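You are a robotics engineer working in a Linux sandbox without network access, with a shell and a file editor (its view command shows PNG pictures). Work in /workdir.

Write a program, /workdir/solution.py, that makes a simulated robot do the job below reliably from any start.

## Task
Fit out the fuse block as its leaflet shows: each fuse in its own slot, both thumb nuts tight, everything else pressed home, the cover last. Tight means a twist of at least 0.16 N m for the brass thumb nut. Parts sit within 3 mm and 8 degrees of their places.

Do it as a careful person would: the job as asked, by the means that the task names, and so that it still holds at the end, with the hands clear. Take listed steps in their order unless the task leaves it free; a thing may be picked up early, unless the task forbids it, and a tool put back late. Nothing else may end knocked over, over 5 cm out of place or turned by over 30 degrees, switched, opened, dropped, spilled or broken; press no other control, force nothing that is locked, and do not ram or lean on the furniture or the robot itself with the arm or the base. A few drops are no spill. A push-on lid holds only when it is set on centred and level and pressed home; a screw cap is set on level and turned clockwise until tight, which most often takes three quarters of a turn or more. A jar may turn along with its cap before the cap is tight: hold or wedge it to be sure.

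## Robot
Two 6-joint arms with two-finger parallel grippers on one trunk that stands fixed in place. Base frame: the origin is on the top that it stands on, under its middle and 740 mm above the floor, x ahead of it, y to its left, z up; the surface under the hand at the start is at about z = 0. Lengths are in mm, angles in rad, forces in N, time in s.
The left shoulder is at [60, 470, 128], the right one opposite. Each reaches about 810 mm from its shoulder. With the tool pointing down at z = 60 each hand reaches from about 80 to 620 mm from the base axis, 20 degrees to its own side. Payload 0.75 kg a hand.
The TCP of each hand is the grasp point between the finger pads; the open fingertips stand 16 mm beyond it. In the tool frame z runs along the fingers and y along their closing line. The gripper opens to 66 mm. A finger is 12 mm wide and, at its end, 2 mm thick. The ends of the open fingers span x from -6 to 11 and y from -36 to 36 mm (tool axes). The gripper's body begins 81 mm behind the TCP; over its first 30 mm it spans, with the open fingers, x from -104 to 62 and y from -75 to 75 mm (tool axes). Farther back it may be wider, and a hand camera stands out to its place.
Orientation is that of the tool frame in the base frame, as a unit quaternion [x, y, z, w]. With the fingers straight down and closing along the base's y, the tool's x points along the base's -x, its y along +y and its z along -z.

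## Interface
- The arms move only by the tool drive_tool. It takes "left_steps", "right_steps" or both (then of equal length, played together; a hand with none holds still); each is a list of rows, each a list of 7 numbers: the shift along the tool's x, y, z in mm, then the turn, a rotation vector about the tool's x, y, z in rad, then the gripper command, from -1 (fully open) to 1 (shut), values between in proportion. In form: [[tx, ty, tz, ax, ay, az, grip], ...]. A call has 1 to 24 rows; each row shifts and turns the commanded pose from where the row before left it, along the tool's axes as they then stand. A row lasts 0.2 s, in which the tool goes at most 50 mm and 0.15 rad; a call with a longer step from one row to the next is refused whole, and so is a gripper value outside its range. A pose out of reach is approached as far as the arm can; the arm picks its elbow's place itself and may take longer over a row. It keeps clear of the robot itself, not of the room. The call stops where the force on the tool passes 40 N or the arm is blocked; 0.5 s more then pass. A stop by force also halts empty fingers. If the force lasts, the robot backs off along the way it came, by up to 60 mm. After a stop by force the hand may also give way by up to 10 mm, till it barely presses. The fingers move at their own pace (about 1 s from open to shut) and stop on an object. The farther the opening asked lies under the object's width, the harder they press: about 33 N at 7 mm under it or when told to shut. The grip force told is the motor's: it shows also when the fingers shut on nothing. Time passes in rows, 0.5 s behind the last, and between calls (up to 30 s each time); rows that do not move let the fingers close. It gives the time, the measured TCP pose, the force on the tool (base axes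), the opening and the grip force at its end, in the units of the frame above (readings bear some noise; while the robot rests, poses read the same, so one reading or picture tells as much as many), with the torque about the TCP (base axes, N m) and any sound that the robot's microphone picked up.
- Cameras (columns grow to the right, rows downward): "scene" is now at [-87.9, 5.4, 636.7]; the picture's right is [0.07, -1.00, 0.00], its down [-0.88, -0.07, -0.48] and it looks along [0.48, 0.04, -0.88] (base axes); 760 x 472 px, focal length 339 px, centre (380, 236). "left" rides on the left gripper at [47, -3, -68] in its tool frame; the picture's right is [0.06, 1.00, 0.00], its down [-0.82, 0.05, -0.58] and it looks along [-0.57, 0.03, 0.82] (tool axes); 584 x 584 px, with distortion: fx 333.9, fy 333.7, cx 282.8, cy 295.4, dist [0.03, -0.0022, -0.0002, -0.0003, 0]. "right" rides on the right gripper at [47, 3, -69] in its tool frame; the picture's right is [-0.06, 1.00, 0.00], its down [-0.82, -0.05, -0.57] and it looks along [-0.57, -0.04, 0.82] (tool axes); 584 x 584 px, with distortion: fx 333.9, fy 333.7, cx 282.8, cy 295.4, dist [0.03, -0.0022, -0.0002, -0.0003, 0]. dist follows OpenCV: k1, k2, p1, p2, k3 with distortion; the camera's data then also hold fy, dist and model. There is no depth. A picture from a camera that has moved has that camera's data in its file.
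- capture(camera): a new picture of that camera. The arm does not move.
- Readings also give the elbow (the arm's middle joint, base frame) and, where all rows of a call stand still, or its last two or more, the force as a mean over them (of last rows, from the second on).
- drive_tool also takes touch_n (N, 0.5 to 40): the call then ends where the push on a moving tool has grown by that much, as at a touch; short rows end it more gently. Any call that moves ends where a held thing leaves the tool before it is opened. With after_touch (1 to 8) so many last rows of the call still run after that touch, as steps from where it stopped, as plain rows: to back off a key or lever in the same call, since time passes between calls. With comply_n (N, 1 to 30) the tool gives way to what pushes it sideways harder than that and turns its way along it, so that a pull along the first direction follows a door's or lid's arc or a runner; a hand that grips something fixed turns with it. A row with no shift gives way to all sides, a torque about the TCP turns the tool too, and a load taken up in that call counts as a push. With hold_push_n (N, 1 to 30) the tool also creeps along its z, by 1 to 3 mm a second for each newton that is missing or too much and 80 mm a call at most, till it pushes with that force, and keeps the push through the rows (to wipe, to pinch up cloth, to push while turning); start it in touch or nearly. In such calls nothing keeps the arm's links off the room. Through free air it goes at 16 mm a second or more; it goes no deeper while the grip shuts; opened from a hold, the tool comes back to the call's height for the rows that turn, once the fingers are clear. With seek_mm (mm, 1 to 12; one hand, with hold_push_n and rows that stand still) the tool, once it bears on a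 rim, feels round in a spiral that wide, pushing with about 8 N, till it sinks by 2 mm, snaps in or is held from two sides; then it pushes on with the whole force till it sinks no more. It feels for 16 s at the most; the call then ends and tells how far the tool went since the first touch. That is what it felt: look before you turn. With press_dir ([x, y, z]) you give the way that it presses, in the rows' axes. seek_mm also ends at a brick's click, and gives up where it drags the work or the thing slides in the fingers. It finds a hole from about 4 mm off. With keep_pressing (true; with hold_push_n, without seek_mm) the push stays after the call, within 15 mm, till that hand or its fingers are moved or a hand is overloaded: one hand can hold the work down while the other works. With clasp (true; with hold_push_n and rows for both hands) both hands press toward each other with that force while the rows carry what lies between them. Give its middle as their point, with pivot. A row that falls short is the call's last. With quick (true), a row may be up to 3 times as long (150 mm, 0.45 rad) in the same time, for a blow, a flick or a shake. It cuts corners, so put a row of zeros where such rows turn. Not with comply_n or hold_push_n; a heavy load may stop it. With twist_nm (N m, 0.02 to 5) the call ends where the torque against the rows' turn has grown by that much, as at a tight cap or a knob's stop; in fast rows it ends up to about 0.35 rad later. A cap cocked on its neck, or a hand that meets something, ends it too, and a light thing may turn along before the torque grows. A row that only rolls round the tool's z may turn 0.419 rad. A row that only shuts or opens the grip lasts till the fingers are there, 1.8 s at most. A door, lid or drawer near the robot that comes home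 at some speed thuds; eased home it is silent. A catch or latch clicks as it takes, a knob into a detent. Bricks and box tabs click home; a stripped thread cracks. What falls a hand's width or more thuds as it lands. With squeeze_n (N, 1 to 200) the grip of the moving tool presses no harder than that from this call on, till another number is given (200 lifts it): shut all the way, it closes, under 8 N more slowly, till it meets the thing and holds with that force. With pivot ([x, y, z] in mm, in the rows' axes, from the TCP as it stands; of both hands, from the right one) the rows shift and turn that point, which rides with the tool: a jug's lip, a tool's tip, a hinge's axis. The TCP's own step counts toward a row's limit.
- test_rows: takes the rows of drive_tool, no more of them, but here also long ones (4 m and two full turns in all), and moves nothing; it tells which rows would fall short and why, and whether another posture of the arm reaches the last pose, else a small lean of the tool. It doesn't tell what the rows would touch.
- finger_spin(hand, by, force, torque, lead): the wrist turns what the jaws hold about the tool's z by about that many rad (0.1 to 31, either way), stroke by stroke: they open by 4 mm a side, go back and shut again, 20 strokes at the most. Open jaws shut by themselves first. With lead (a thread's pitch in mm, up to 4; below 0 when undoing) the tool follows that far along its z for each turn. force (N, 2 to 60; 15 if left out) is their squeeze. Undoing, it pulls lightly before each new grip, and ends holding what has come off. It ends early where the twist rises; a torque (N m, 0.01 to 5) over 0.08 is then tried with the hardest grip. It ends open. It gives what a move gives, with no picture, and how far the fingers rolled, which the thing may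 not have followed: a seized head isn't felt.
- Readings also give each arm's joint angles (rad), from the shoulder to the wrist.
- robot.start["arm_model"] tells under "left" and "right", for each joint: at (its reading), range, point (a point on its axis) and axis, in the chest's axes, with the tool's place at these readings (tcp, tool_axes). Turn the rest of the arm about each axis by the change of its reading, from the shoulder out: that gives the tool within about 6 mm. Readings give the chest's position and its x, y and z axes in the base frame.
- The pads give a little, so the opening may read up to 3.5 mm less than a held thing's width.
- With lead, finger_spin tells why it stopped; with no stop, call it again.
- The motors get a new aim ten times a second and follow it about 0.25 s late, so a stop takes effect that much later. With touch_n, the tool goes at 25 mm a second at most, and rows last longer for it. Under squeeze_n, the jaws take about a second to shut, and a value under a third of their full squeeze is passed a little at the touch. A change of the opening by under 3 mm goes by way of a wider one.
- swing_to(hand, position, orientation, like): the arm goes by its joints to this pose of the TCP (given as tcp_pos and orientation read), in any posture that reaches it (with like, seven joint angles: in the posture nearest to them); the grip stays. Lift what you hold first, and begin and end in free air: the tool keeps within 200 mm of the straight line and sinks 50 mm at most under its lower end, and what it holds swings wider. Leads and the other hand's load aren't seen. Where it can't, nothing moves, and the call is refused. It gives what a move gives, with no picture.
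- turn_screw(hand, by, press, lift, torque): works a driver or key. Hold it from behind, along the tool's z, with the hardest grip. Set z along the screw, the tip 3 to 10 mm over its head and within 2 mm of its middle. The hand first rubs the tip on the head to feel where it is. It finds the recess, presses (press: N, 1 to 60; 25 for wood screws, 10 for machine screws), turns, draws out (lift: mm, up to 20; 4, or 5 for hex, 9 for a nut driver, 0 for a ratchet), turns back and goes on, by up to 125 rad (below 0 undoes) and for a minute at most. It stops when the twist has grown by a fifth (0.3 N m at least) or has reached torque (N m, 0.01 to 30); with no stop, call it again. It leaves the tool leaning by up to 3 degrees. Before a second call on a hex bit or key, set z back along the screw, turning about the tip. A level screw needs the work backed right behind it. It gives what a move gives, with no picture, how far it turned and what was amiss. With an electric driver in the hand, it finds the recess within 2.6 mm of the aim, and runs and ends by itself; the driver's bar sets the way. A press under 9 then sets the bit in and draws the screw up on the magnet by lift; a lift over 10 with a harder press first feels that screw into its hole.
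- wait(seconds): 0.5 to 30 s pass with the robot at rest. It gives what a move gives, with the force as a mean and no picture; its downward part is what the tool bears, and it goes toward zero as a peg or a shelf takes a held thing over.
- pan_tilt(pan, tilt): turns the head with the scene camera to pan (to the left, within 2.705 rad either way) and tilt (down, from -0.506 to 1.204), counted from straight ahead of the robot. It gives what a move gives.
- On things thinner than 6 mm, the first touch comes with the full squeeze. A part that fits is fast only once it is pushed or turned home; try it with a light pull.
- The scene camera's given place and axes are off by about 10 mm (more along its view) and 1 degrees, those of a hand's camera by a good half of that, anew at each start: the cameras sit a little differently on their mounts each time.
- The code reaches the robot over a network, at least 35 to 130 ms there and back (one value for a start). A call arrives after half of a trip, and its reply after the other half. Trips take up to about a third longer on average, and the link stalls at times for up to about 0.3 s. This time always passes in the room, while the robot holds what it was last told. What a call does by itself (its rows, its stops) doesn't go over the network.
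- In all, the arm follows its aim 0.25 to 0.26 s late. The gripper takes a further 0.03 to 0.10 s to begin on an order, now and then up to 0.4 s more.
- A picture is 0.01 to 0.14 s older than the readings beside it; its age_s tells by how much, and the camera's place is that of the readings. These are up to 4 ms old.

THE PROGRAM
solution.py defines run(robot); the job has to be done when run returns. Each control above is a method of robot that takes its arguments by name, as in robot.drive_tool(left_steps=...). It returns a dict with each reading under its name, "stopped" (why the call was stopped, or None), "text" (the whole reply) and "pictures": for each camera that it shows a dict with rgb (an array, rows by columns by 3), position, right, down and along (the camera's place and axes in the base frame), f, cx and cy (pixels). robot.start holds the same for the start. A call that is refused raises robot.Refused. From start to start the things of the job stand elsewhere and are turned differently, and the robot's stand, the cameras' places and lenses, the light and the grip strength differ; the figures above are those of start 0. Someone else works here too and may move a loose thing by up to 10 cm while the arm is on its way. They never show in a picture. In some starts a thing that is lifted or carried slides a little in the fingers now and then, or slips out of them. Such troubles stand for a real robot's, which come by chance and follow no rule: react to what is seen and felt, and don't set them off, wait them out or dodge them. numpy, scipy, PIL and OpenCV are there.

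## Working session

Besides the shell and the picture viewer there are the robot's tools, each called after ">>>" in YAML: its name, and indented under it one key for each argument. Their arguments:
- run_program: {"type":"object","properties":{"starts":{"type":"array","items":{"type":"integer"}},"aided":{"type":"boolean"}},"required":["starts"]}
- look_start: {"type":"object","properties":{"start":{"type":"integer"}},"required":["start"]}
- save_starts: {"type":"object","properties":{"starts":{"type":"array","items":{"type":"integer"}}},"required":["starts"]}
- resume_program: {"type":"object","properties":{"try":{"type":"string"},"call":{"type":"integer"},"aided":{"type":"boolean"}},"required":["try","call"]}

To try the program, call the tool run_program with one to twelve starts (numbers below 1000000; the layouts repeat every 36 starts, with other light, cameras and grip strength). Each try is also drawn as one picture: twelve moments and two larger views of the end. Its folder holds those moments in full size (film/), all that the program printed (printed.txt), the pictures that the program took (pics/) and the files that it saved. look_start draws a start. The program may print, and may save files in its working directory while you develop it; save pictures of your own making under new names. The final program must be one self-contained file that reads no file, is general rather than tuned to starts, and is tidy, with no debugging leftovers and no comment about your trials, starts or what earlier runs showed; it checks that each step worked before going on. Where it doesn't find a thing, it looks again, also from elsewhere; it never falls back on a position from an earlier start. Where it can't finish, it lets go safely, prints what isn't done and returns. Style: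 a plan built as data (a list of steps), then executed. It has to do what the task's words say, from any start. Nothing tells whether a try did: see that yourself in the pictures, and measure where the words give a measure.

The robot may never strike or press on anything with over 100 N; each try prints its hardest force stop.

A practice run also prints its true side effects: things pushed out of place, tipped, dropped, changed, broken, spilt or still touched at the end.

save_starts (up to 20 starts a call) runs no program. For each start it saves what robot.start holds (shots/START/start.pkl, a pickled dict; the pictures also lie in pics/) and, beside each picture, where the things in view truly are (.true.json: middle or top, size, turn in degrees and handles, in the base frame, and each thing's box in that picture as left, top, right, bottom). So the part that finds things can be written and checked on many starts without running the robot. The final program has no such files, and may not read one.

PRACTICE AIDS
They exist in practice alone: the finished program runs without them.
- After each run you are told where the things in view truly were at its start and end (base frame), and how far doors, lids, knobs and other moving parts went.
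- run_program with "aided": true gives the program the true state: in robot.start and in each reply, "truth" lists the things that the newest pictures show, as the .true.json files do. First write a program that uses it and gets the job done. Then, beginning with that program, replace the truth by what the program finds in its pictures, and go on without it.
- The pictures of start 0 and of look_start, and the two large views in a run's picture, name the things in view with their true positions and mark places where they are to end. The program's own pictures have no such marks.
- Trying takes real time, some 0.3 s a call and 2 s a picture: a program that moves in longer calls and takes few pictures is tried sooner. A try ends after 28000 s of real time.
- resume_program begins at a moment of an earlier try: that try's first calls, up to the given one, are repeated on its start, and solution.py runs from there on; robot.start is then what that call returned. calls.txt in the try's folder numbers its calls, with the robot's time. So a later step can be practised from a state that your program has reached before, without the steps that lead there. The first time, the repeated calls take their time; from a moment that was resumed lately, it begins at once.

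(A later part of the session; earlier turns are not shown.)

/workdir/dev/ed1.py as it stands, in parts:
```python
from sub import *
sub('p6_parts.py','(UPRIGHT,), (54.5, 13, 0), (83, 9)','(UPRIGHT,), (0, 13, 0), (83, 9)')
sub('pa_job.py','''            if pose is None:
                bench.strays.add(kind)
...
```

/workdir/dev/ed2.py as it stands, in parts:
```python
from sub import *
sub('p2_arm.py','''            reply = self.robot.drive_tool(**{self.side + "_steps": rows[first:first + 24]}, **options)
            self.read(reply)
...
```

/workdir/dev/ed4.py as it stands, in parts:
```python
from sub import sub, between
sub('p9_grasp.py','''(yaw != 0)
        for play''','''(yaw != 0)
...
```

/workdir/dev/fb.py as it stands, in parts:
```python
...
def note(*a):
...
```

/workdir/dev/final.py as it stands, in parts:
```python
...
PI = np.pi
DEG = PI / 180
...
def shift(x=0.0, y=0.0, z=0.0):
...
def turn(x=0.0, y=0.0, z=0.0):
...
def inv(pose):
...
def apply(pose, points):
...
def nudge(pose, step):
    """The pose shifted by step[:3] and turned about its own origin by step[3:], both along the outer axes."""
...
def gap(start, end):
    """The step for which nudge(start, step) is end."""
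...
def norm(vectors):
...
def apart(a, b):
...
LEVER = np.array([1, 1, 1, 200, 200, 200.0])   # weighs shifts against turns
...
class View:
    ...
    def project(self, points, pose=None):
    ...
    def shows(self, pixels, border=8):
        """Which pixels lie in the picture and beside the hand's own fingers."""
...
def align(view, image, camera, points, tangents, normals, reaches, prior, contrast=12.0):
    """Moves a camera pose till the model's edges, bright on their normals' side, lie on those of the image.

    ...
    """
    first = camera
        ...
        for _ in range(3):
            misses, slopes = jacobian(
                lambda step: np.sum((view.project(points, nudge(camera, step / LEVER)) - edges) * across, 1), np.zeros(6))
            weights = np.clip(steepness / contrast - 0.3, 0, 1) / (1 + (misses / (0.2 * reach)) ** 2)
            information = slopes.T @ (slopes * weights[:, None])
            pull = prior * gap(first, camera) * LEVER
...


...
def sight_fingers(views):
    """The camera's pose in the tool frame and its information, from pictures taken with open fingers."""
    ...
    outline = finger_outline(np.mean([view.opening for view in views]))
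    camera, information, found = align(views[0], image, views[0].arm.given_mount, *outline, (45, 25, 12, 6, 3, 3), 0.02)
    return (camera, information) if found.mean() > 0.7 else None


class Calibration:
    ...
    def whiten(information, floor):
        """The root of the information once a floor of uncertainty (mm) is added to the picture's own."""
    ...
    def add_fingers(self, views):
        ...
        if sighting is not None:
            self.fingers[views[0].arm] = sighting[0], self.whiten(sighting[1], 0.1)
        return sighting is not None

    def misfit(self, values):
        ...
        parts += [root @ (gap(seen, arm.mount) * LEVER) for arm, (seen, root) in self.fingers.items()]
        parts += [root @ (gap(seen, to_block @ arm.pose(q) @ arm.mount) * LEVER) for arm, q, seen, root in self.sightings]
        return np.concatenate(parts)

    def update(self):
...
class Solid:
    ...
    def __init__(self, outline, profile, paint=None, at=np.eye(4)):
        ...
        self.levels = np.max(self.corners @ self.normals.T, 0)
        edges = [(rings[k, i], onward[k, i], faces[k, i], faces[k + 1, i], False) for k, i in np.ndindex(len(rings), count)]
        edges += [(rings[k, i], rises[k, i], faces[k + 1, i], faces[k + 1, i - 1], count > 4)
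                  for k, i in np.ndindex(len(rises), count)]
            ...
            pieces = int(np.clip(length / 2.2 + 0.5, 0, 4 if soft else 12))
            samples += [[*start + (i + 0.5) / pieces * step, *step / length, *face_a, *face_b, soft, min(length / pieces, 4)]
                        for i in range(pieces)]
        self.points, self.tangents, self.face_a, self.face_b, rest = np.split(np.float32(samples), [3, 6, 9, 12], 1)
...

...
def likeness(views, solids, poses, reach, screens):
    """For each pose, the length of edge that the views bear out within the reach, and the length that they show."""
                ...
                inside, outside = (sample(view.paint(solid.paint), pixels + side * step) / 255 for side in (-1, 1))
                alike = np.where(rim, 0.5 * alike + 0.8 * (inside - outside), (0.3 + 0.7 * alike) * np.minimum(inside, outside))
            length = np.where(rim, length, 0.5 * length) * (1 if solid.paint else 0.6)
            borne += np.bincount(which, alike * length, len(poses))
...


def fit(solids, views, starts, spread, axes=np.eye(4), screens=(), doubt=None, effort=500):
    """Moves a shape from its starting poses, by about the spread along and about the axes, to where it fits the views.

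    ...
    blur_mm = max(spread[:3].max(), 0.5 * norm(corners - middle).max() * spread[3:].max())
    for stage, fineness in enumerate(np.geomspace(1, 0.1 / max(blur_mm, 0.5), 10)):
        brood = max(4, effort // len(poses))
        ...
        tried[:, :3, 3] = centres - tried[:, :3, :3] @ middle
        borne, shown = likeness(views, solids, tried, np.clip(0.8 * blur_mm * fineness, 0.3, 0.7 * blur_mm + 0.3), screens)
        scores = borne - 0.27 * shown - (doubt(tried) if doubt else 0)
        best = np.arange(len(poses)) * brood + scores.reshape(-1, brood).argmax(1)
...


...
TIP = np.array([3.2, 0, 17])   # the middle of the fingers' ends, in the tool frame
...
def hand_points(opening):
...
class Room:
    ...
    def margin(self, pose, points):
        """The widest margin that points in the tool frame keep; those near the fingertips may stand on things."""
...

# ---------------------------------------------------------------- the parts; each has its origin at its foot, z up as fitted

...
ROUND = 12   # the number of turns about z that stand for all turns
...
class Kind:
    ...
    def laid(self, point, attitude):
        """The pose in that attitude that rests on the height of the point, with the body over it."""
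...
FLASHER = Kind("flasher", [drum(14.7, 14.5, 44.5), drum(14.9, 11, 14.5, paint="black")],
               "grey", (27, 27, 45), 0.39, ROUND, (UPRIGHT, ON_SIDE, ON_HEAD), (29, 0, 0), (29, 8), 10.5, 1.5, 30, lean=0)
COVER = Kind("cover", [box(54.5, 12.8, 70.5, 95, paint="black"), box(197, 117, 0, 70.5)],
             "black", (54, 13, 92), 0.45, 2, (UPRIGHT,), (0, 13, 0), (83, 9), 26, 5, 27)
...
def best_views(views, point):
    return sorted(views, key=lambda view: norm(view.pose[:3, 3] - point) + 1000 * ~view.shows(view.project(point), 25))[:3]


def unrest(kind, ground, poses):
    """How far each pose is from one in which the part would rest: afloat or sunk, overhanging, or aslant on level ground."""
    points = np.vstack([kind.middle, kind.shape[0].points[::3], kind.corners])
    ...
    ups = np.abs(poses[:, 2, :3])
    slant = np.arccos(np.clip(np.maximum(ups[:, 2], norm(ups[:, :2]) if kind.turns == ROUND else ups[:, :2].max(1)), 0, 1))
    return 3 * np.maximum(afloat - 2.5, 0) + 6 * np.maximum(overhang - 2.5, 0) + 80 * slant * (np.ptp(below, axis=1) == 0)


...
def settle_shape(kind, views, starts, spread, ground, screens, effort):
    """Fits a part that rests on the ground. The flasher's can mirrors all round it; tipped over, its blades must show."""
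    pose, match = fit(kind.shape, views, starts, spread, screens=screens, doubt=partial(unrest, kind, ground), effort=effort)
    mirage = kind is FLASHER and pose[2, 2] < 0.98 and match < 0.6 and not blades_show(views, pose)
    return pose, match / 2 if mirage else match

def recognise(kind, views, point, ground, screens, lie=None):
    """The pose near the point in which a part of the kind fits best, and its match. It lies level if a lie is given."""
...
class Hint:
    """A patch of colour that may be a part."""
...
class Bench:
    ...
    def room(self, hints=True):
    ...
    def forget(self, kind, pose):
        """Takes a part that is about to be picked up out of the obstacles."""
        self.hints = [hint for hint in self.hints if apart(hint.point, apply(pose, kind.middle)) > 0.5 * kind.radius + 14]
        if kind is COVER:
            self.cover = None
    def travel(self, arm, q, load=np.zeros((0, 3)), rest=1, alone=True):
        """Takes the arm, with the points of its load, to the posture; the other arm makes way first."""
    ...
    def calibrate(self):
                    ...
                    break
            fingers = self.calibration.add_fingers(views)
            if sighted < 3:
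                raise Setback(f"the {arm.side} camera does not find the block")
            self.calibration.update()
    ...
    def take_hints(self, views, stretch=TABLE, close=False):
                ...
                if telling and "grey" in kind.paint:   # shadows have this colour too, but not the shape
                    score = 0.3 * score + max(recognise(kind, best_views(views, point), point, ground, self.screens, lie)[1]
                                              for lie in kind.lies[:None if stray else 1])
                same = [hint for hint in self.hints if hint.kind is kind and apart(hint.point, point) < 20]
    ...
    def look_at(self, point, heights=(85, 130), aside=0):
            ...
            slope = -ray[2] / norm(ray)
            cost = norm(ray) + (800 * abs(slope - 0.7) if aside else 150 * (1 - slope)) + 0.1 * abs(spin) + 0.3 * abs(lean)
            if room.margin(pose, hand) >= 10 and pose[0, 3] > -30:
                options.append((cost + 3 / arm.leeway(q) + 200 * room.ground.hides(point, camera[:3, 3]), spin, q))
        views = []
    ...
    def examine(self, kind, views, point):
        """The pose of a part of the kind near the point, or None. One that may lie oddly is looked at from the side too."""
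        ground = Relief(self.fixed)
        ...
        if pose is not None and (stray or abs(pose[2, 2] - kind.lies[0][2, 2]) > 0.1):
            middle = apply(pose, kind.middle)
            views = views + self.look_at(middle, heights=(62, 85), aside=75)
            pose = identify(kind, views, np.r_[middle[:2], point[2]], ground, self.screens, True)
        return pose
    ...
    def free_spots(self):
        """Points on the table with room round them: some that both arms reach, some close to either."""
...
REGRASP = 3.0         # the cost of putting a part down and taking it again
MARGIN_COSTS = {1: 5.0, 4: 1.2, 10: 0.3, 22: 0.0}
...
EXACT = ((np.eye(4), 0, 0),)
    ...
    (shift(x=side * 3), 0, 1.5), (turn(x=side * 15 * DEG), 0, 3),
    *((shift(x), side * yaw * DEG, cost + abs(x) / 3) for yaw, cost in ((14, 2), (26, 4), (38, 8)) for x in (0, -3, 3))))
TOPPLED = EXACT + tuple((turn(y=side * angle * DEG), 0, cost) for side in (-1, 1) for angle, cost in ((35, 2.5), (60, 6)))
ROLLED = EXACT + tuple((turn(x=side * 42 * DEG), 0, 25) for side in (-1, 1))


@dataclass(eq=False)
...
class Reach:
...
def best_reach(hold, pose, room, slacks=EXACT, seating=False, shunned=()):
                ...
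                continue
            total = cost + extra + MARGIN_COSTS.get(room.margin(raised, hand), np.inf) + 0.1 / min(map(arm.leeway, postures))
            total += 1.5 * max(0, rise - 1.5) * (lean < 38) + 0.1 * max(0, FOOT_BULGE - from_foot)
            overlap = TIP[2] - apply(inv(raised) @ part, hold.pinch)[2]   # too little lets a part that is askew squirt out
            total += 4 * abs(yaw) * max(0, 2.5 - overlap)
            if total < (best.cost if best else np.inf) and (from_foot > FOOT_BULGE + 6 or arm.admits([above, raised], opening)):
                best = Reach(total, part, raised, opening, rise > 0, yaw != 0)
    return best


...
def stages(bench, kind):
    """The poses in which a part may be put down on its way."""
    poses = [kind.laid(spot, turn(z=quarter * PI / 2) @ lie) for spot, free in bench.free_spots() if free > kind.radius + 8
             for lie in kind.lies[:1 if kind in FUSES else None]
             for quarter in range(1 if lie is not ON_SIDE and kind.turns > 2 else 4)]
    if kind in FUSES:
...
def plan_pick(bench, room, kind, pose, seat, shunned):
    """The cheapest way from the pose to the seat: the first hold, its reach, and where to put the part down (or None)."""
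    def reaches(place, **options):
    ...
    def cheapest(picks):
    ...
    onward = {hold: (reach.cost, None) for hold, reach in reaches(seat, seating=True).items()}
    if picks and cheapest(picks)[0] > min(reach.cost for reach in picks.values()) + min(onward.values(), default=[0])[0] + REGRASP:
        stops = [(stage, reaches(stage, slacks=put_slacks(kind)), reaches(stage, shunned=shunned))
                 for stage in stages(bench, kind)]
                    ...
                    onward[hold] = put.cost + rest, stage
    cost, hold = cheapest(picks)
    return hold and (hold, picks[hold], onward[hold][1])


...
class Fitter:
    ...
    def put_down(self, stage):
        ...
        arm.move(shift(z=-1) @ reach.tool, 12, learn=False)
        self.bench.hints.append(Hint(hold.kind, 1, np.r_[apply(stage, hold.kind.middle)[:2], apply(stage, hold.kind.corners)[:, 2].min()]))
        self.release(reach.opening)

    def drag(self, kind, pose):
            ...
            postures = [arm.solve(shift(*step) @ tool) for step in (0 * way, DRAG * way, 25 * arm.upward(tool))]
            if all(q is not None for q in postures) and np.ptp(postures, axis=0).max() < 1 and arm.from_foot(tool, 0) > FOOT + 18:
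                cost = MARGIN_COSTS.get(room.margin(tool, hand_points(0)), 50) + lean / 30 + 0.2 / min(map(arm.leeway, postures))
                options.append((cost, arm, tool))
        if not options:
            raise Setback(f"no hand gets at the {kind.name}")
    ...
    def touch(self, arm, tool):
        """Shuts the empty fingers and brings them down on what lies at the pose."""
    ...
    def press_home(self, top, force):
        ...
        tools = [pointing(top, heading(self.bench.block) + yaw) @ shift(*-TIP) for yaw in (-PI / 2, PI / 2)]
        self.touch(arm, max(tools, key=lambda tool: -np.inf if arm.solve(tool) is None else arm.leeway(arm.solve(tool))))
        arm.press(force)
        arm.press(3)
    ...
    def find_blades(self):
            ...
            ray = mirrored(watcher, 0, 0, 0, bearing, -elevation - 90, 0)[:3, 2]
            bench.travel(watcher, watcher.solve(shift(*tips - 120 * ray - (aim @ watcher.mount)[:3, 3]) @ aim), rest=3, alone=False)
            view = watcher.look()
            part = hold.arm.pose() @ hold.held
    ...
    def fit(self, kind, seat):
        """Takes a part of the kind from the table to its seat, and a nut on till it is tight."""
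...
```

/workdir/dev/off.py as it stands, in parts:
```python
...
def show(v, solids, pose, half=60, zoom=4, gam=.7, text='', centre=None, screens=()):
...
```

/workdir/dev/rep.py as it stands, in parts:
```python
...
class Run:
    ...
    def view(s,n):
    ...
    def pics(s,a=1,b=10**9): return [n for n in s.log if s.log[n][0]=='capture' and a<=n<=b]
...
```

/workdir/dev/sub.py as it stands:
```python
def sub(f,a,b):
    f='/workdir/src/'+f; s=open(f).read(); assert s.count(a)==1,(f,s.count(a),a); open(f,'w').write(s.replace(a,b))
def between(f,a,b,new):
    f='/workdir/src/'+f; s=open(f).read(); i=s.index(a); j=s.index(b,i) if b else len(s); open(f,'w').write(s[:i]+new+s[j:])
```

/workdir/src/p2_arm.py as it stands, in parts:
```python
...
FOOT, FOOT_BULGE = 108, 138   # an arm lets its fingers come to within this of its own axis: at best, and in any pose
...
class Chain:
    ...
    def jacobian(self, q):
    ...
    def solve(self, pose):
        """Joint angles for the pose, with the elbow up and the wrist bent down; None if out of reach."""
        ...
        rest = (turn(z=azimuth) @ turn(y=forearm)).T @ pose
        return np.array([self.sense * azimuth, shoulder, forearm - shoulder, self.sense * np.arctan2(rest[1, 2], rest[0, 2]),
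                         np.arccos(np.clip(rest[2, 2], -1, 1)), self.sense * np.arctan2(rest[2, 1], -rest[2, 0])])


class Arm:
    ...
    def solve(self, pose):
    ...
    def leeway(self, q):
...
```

View /workdir/view/a.png

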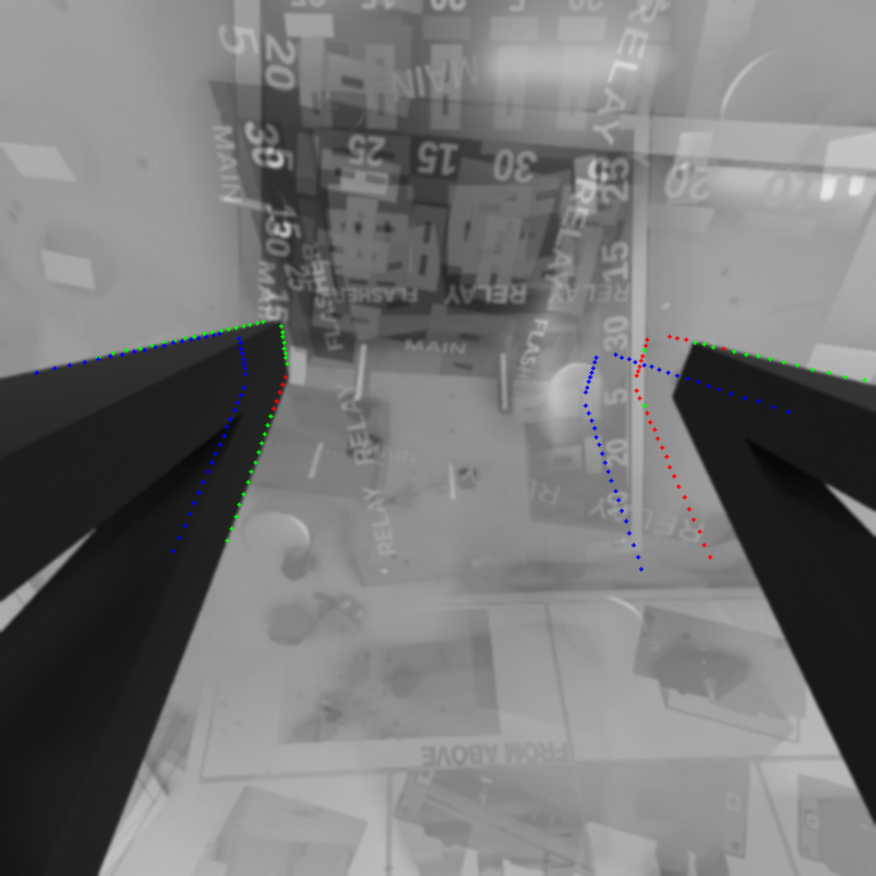

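```bash
cd /workdir/dev; cat > ed3.py <<'E'
from sub import *
sub('p3_vision.py','''    camera, information, found = align(views[0], image, views[0].arm.given_mount, *outline, (45, 25, 12, 6, 3, 3), 0.02)
    return (camera, information) if found.mean() > 0.7 else None
''','''    for offset in sorted(product((0, -6, 6), repeat=3), key=lambda offset: np.abs(offset).sum()):
        guess = shift(*offset) @ views[0].arm.given_mount
        camera, information, found = align(views[0], image, guess, *outline, (45, 25, 12, 6, 3, 3), 0.02)
        note("fingers", offset, found.mean())  #DBG
        if found.mean() > 0.8:
            return camera, information
    return None
''')
sub('p3_vision.py','''self.whiten(sighting[1], 0.1)
        return sighting is not None
''','''self.whiten(sighting[1], 0.1)
''')
sub('p8_bench.py','''            fingers = self.calibration.add_fingers(views)
            note("calibrated", arm.side, sighted, len(views), fingers)  #DBG
''','''            self.calibration.add_fingers(views)
            note("calibrated", arm.side, sighted, len(views), arm in self.calibration.fingers)  #DBG
''')
sub('p4_shapes.py','for stage, fineness in enumerate(np.geomspace(1, 0.1 / max(blur_mm, 0.5), 10)):','for fineness in np.geomspace(1, 0.1 / max(blur_mm, 0.5), 10):')
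sub('p9_grasp.py','''    cost, hold = cheapest(picks)
    note("plan", kind.name, len(picks), cost)  #DBG
''','''    _, hold = cheapest(picks)
    note("plan", kind.name, len(picks), _)  #DBG
''')
# long lines
sub('p2_arm.py','''        return np.array([self.sense * azimuth, shoulder, forearm - shoulder, self.sense * np.arctan2(rest[1, 2], rest[0, 2]),
                         np.arccos(np.clip(rest[2, 2], -1, 1)), self.sense * np.arctan2(rest[2, 1], -rest[2, 0])])
''','''        forearm_roll, hand_roll = self.sense * np.arctan2([rest[1, 2], rest[2, 1]], [rest[0, 2], -rest[2, 0]])
        bend = np.arccos(np.clip(rest[2, 2], -1, 1))
        return np.array([self.sense * azimuth, shoulder, forearm - shoulder, forearm_roll, bend, hand_roll])
''')
sub('p3_vision.py','''            misses, slopes = jacobian(
                lambda step: np.sum((view.project(points, nudge(camera, step / LEVER)) - edges) * across, 1), np.zeros(6))
''','''            misses, slopes = jacobian(
                lambda step: np.sum((view.project(points, nudge(camera, step / LEVER)) - edges) * across, 1),
                np.zeros(6))
''')
sub('p3_vision.py','''        parts += [root @ (gap(seen, to_block @ arm.pose(q) @ arm.mount) * LEVER) for arm, q, seen, root in self.sightings]
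''','''        parts += [root @ (gap(seen, to_block @ arm.pose(q) @ arm.mount) * LEVER)
                  for arm, q, seen, root in self.sightings]
''')
sub('p4_shapes.py','''faces[k + 1, i], False) for k, i in np.ndindex(len(rings), count)]''','''faces[k + 1, i], False)
                 for k, i in np.ndindex(len(rings), count)]''')
sub('p4_shapes.py','''            samples += [[*start + (i + 0.5) / pieces * step, *step / length, *face_a, *face_b, soft, min(length / pieces, 4)]
                        for i in range(pieces)]''','''            samples += [[*start + (i + 0.5) / pieces * step, *step / length, *face_a, *face_b,
                         soft, min(length / pieces, 4)] for i in range(pieces)]''')
sub('p4_shapes.py','''0.8 * (inside - outside), (0.3''','''0.8 * (inside - outside),
                                 (0.3''')
sub('p4_shapes.py','''        borne, shown = likeness(views, solids, tried, np.clip(0.8 * blur_mm * fineness, 0.3, 0.7 * blur_mm + 0.3), screens)
''','''        reach = np.clip(0.8 * blur_mm * fineness, 0.3, 0.7 * blur_mm + 0.3)
        borne, shown = likeness(views, solids, tried, reach, screens)
''')
sub('p6_parts.py','the parts; each has its origin at its foot, z up as fitted','the parts: origin at the foot, z up as fitted')
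sub('p6_parts.py','''(29, 0, 0), (29, 8), 10.5, 1.5, 30, lean=0)''','''(29, 0, 0), (29, 8), 10.5, 1.5, 30,
               lean=0)''')
sub('p7_search.py','''    return sorted(views, key=lambda view: norm(view.pose[:3, 3] - point) + 1000 * ~view.shows(view.project(point), 25))[:3]
''','''    """The three nearest views, those that show the point first."""
    return sorted(views, key=lambda view: (~view.shows(view.project(point), 25), norm(view.pose[:3, 3] - point)))[:3]
''')
sub('p7_search.py','''How far each pose is from one in which the part would rest: afloat or sunk, overhanging, or aslant on level ground.''','''How far each pose is from a resting one: afloat or sunk, overhanging, or aslant on level ground.''')
sub('p7_search.py','''    slant = np.arccos(np.clip(np.maximum(ups[:, 2], norm(ups[:, :2]) if kind.turns == ROUND else ups[:, :2].max(1)), 0, 1))
    return 3 * np.maximum(afloat - 2.5, 0) + 6 * np.maximum(overhang - 2.5, 0) + 80 * slant * (np.ptp(below, axis=1) == 0)
''','''    on_side = norm(ups[:, :2]) if kind.turns == ROUND else ups[:, :2].max(1)
    slant = np.arccos(np.clip(np.maximum(ups[:, 2], on_side), 0, 1)) * (np.ptp(below, axis=1) == 0)
    return 3 * np.maximum(afloat - 2.5, 0) + 6 * np.maximum(overhang - 2.5, 0) + 80 * slant
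''')
sub('p7_search.py','''Fits a part that rests on the ground. The flasher's can mirrors all round it; tipped over, its blades must show.''','''Fits a part that rests on the ground. The flasher's can is a mirror; tipped over, its blades must show.''')
sub('p7_search.py','''    pose, match = fit(kind.shape, views, starts, spread, screens=screens, doubt=partial(unrest, kind, ground), effort=effort)
''','''    doubt = partial(unrest, kind, ground)
    pose, match = fit(kind.shape, views, starts, spread, screens=screens, doubt=doubt, effort=effort)
''')
sub('p8_bench.py','''        self.hints = [hint for hint in self.hints if apart(hint.point, apply(pose, kind.middle)) > 0.5 * kind.radius + 14]
''','''        middle = apply(pose, kind.middle)
        self.hints = [hint for hint in self.hints if apart(hint.point, middle) > 0.5 * kind.radius + 14]
''')
sub('p8_bench.py','''                    score = 0.3 * score + max(recognise(kind, best_views(views, point), point, ground, self.screens, lie)[1]
''','''                    nearest = best_views(views, point)
                    score = 0.3 * score + max(recognise(kind, nearest, point, ground, self.screens, lie)[1]
''')
sub('p8_bench.py','''            cost = norm(ray) + (800 * abs(slope - 0.7) if aside else 150 * (1 - slope)) + 0.1 * abs(spin) + 0.3 * abs(lean)
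''','''            cost = norm(ray) + (800 * abs(slope - 0.7) if aside else 150 * (1 - slope))
            cost += 0.1 * abs(spin) + 0.3 * abs(lean)
''')
sub('p8_bench.py','''The pose of a part of the kind near the point, or None. One that may lie oddly is looked at from the side too.''','''The pose of a part of the kind near the point, or None. If it may lie oddly, looks from the side too.''')
sub('p9_grasp.py','''    *((shift(x), side * yaw * DEG, cost + abs(x) / 3) for yaw, cost in ((14, 2), (26, 4), (38, 8)) for x in (0, -3, 3))))
TOPPLED = EXACT + tuple((turn(y=side * angle * DEG), 0, cost) for side in (-1, 1) for angle, cost in ((35, 2.5), (60, 6)))
''','''    *((shift(x), side * yaw * DEG, cost + abs(x) / 3)
      for yaw, cost in ((14, 2), (26, 4), (38, 8)) for x in (0, -3, 3))))
TOPPLED = EXACT + tuple((turn(y=side * angle * DEG), 0, cost)
                        for side in (-1, 1) for angle, cost in ((35, 2.5), (60, 6)))
''')
sub('p9_grasp.py','''            total = cost + extra + MARGIN_COSTS.get(room.margin(raised, hand), np.inf) + 0.1 / min(map(arm.leeway, postures))
            total += 1.5 * max(0, rise - 1.5) * (lean < 38) + 0.1 * max(0, FOOT_BULGE - from_foot)
            overlap = TIP[2] - apply(inv(raised) @ part, hold.pinch)[2]   # too little lets a part that is askew squirt out
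            total += 4 * abs(yaw) * max(0, 2.5 - overlap)
            if total < (best.cost if best else np.inf) and (from_foot > FOOT_BULGE + 6 or arm.admits([above, raised], opening)):
''','''            total = cost + extra + MARGIN_COSTS.get(room.margin(raised, hand), np.inf)
            total += 0.1 / min(map(arm.leeway, postures)) + 0.1 * max(0, FOOT_BULGE - from_foot)
            total += 1.5 * max(0, rise - 1.5) * (lean < 38)
            overlap = TIP[2] - apply(inv(raised) @ part, hold.pinch)[2]
            total += 4 * abs(yaw) * max(0, 2.5 - overlap)   # a shallow grip squeezes out a part that lies askew
            if (total < (best.cost if best else np.inf)
                    and (from_foot > FOOT_BULGE + 6 or arm.admits([above, raised], opening))):
''')
sub('p9_grasp.py','''    poses = [kind.laid(spot, turn(z=quarter * PI / 2) @ lie) for spot, free in bench.free_spots() if free > kind.radius + 8
''','''    poses = [kind.laid(spot, turn(z=quarter * PI / 2) @ lie)
             for spot, free in bench.free_spots() if free > kind.radius + 8
''')
sub('p9_grasp.py','''The cheapest way from the pose to the seat: the first hold, its reach, and where to put the part down (or None).''','''The cheapest way from the pose to the seat: the first hold, its reach, and where to put it down (or None).''')
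sub('p9_grasp.py','''    if picks and cheapest(picks)[0] > min(reach.cost for reach in picks.values()) + min(onward.values(), default=[0])[0] + REGRASP:
''','''    least = min((reach.cost for reach in picks.values()), default=np.inf) + min(onward.values(), default=[0])[0]
    if cheapest(picks)[0] > least + REGRASP:
''')
sub('pa_job.py','''        self.bench.hints.append(Hint(hold.kind, 1, np.r_[apply(stage, hold.kind.middle)[:2], apply(stage, hold.kind.corners)[:, 2].min()]))
''','''        spot = np.r_[apply(stage, hold.kind.middle)[:2], apply(stage, hold.kind.corners)[:, 2].min()]
        self.bench.hints.append(Hint(hold.kind, 1, spot))
''')
sub('pa_job.py','''            if all(q is not None for q in postures) and np.ptp(postures, axis=0).max() < 1 and arm.from_foot(tool, 0) > FOOT + 18:
                cost = MARGIN_COSTS.get(room.margin(tool, hand_points(0)), 50) + lean / 30 + 0.2 / min(map(arm.leeway, postures))
                options.append((cost, arm, tool))
''','''            if (all(q is not None for q in postures) and np.ptp(postures, axis=0).max() < 1
                    and arm.from_foot(tool, 0) > FOOT + 18):
                cost = MARGIN_COSTS.get(room.margin(tool, hand_points(0)), 50) + lean / 30
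                options.append((cost + 0.2 / min(map(arm.leeway, postures)), arm, tool))
''')
sub('pa_job.py','''        self.touch(arm, max(tools, key=lambda tool: -np.inf if arm.solve(tool) is None else arm.leeway(arm.solve(tool))))
''','''        self.touch(arm, max(tools, key=lambda tool: -np.inf if (q := arm.solve(tool)) is None else arm.leeway(q)))
''')
sub('pa_job.py','''            bench.travel(watcher, watcher.solve(shift(*tips - 120 * ray - (aim @ watcher.mount)[:3, 3]) @ aim), rest=3, alone=False)
''','''            stand = shift(*tips - 120 * ray - (aim @ watcher.mount)[:3, 3]) @ aim
            bench.travel(watcher, watcher.solve(stand), rest=3, alone=False)
''')
E
python3 ed3.py; cd ..; ./build.sh; python3 dev/unused.py; awk 'length>120 {print FNR": "$0}' dev/final.py; cd dev; cat > t6.py <<'E'
import os,sys; os.environ['OMP_NUM_THREADS']=os.environ['OPENBLAS_NUM_THREADS']='1'
from rep import *
out=[]
fb.note=lambda *a: out.append(a)
for d in sorted(glob.glob('/workdir/runs/03[1345]_start*')):
    try: R=Run(d)
    except Exception as e: continue
    for side in ('left','right'):
        ns=[n for n in R.pics(1,24) if side in R.log[n][2]['pictures']][:5]; out.clear()
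        r=sight_fingers([R.view(n) for n in ns])
        if len(out)>1 or out[0][2]<0.9: print(d[-12:],side,out[-1],len(out), r and gap(R.view(ns[0]).arm.given_mount,r[0]))
E
timeout 500 python3 t6.py | head -30
```

```text
def run
/031_start72 left ('fingers', (0, -6, 0), np.float64(0.8977272727272727)) 4 [-5.82 -7.8  10.07  0.03 -0.01  0.01]
/031_start99 left ('fingers', (0, 0, 0), np.float64(0.875)) 1 [-1.52  4.28  8.79 -0.02 -0.01 -0.  ]
/033_start12 left ('fingers', (0, 0, 0), np.float64(0.8977272727272727)) 1 [-4.83  2.38 -3.72  0.01 -0.01 -0.  ]
/033_start12 right ('fingers', (0, 0, 0), np.float64(0.875)) 1 [ 0.73  3.34  7.86 -0.02  0.02 -0.01]
s/033_start8 left ('fingers', (0, 0, 0), np.float64(0.8977272727272727)) 1 [-5.9   4.97  6.1  -0.01 -0.01 -0.01]
/034_start79 right ('fingers', (0, 0, 0), np.float64(0.8863636363636364)) 1 [ 0.35 -2.24  6.51 -0.    0.02  0.  ]
035_start190 left ('fingers', (0, 0, 0), np.float64(0.8977272727272727)) 1 [-0.87 -6.01 10.19  0.02  0.01 -0.01]
035_start191 left ('fingers', (0, 0, 6), np.float64(0.8295454545454546)) 3 [ 2.01  0.73 12.42 -0.01  0.03 -0.01]
```

```bash
cd /workdir/dev; cat > ed4.py <<'E'
from sub import *
between('p3_vision.py','''    for offset in sorted(product((0, -6, 6)''','''

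class Calibration''','''    guesses = [shift(*offset) @ views[0].arm.given_mount for offset in product((0, -6, 6), repeat=3)]
    fits = [align(views[0], image, guess, *outline, (45, 25, 12, 6, 3, 3), 0.02) for guess in guesses]
    camera, information, found = max(fits, key=lambda fitted: min(fitted[2].mean(), 0.87))   # the first good one
    note("fingers", fits[0][2].mean(), found.mean())  #DBG
    return (camera, information) if found.mean() > 0.7 else None
''')
E
python3 ed4.py; cd ..; ./build.sh dev; cd dev; sed -i 's/if len(out)>1 or out\[0\]\[2\]<0.9/if out[0][1]<0.87/; s/03\[1345\]/03[15]/' t6.py; time timeout 500 python3 t6.py | head -30; python3 t4.py | head; ls /workdir/only.json
```

```text
/031_start72 left ('fingers', np.float64(0.6136363636363636), np.float64(0.8977272727272727)) 1 [-5.82 -7.8  10.07  0.03 -0.01  0.01]
035_start191 left ('fingers', np.float64(0.7954545454545454), np.float64(0.875)) 1 [ 2.04  0.43 12.5  -0.01  0.03 -0.01]
0 l45/13.7w19o33r128>45/5.7  5.5s 17 calls
45 l45/14.3w19o33r123>45/5.7  5.6s 36 calls
100 l30/8.8w20o34r129 B l45/5.3w19o33r426>45/5.7  13.0s 26 calls
200 l30/7.9w19o33r122 B l45/5.3w19o33r426>45/5.7  12.0s 74 calls
290 l30/8.9w20o34r128 B l45/5.3w19o33r426>45/5.7  12.4s 30 calls
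real	0m18.286s
user	0m17.832s
sys	0m0.427s
ls: cannot access '/workdir/only.json': No such file or directory
```

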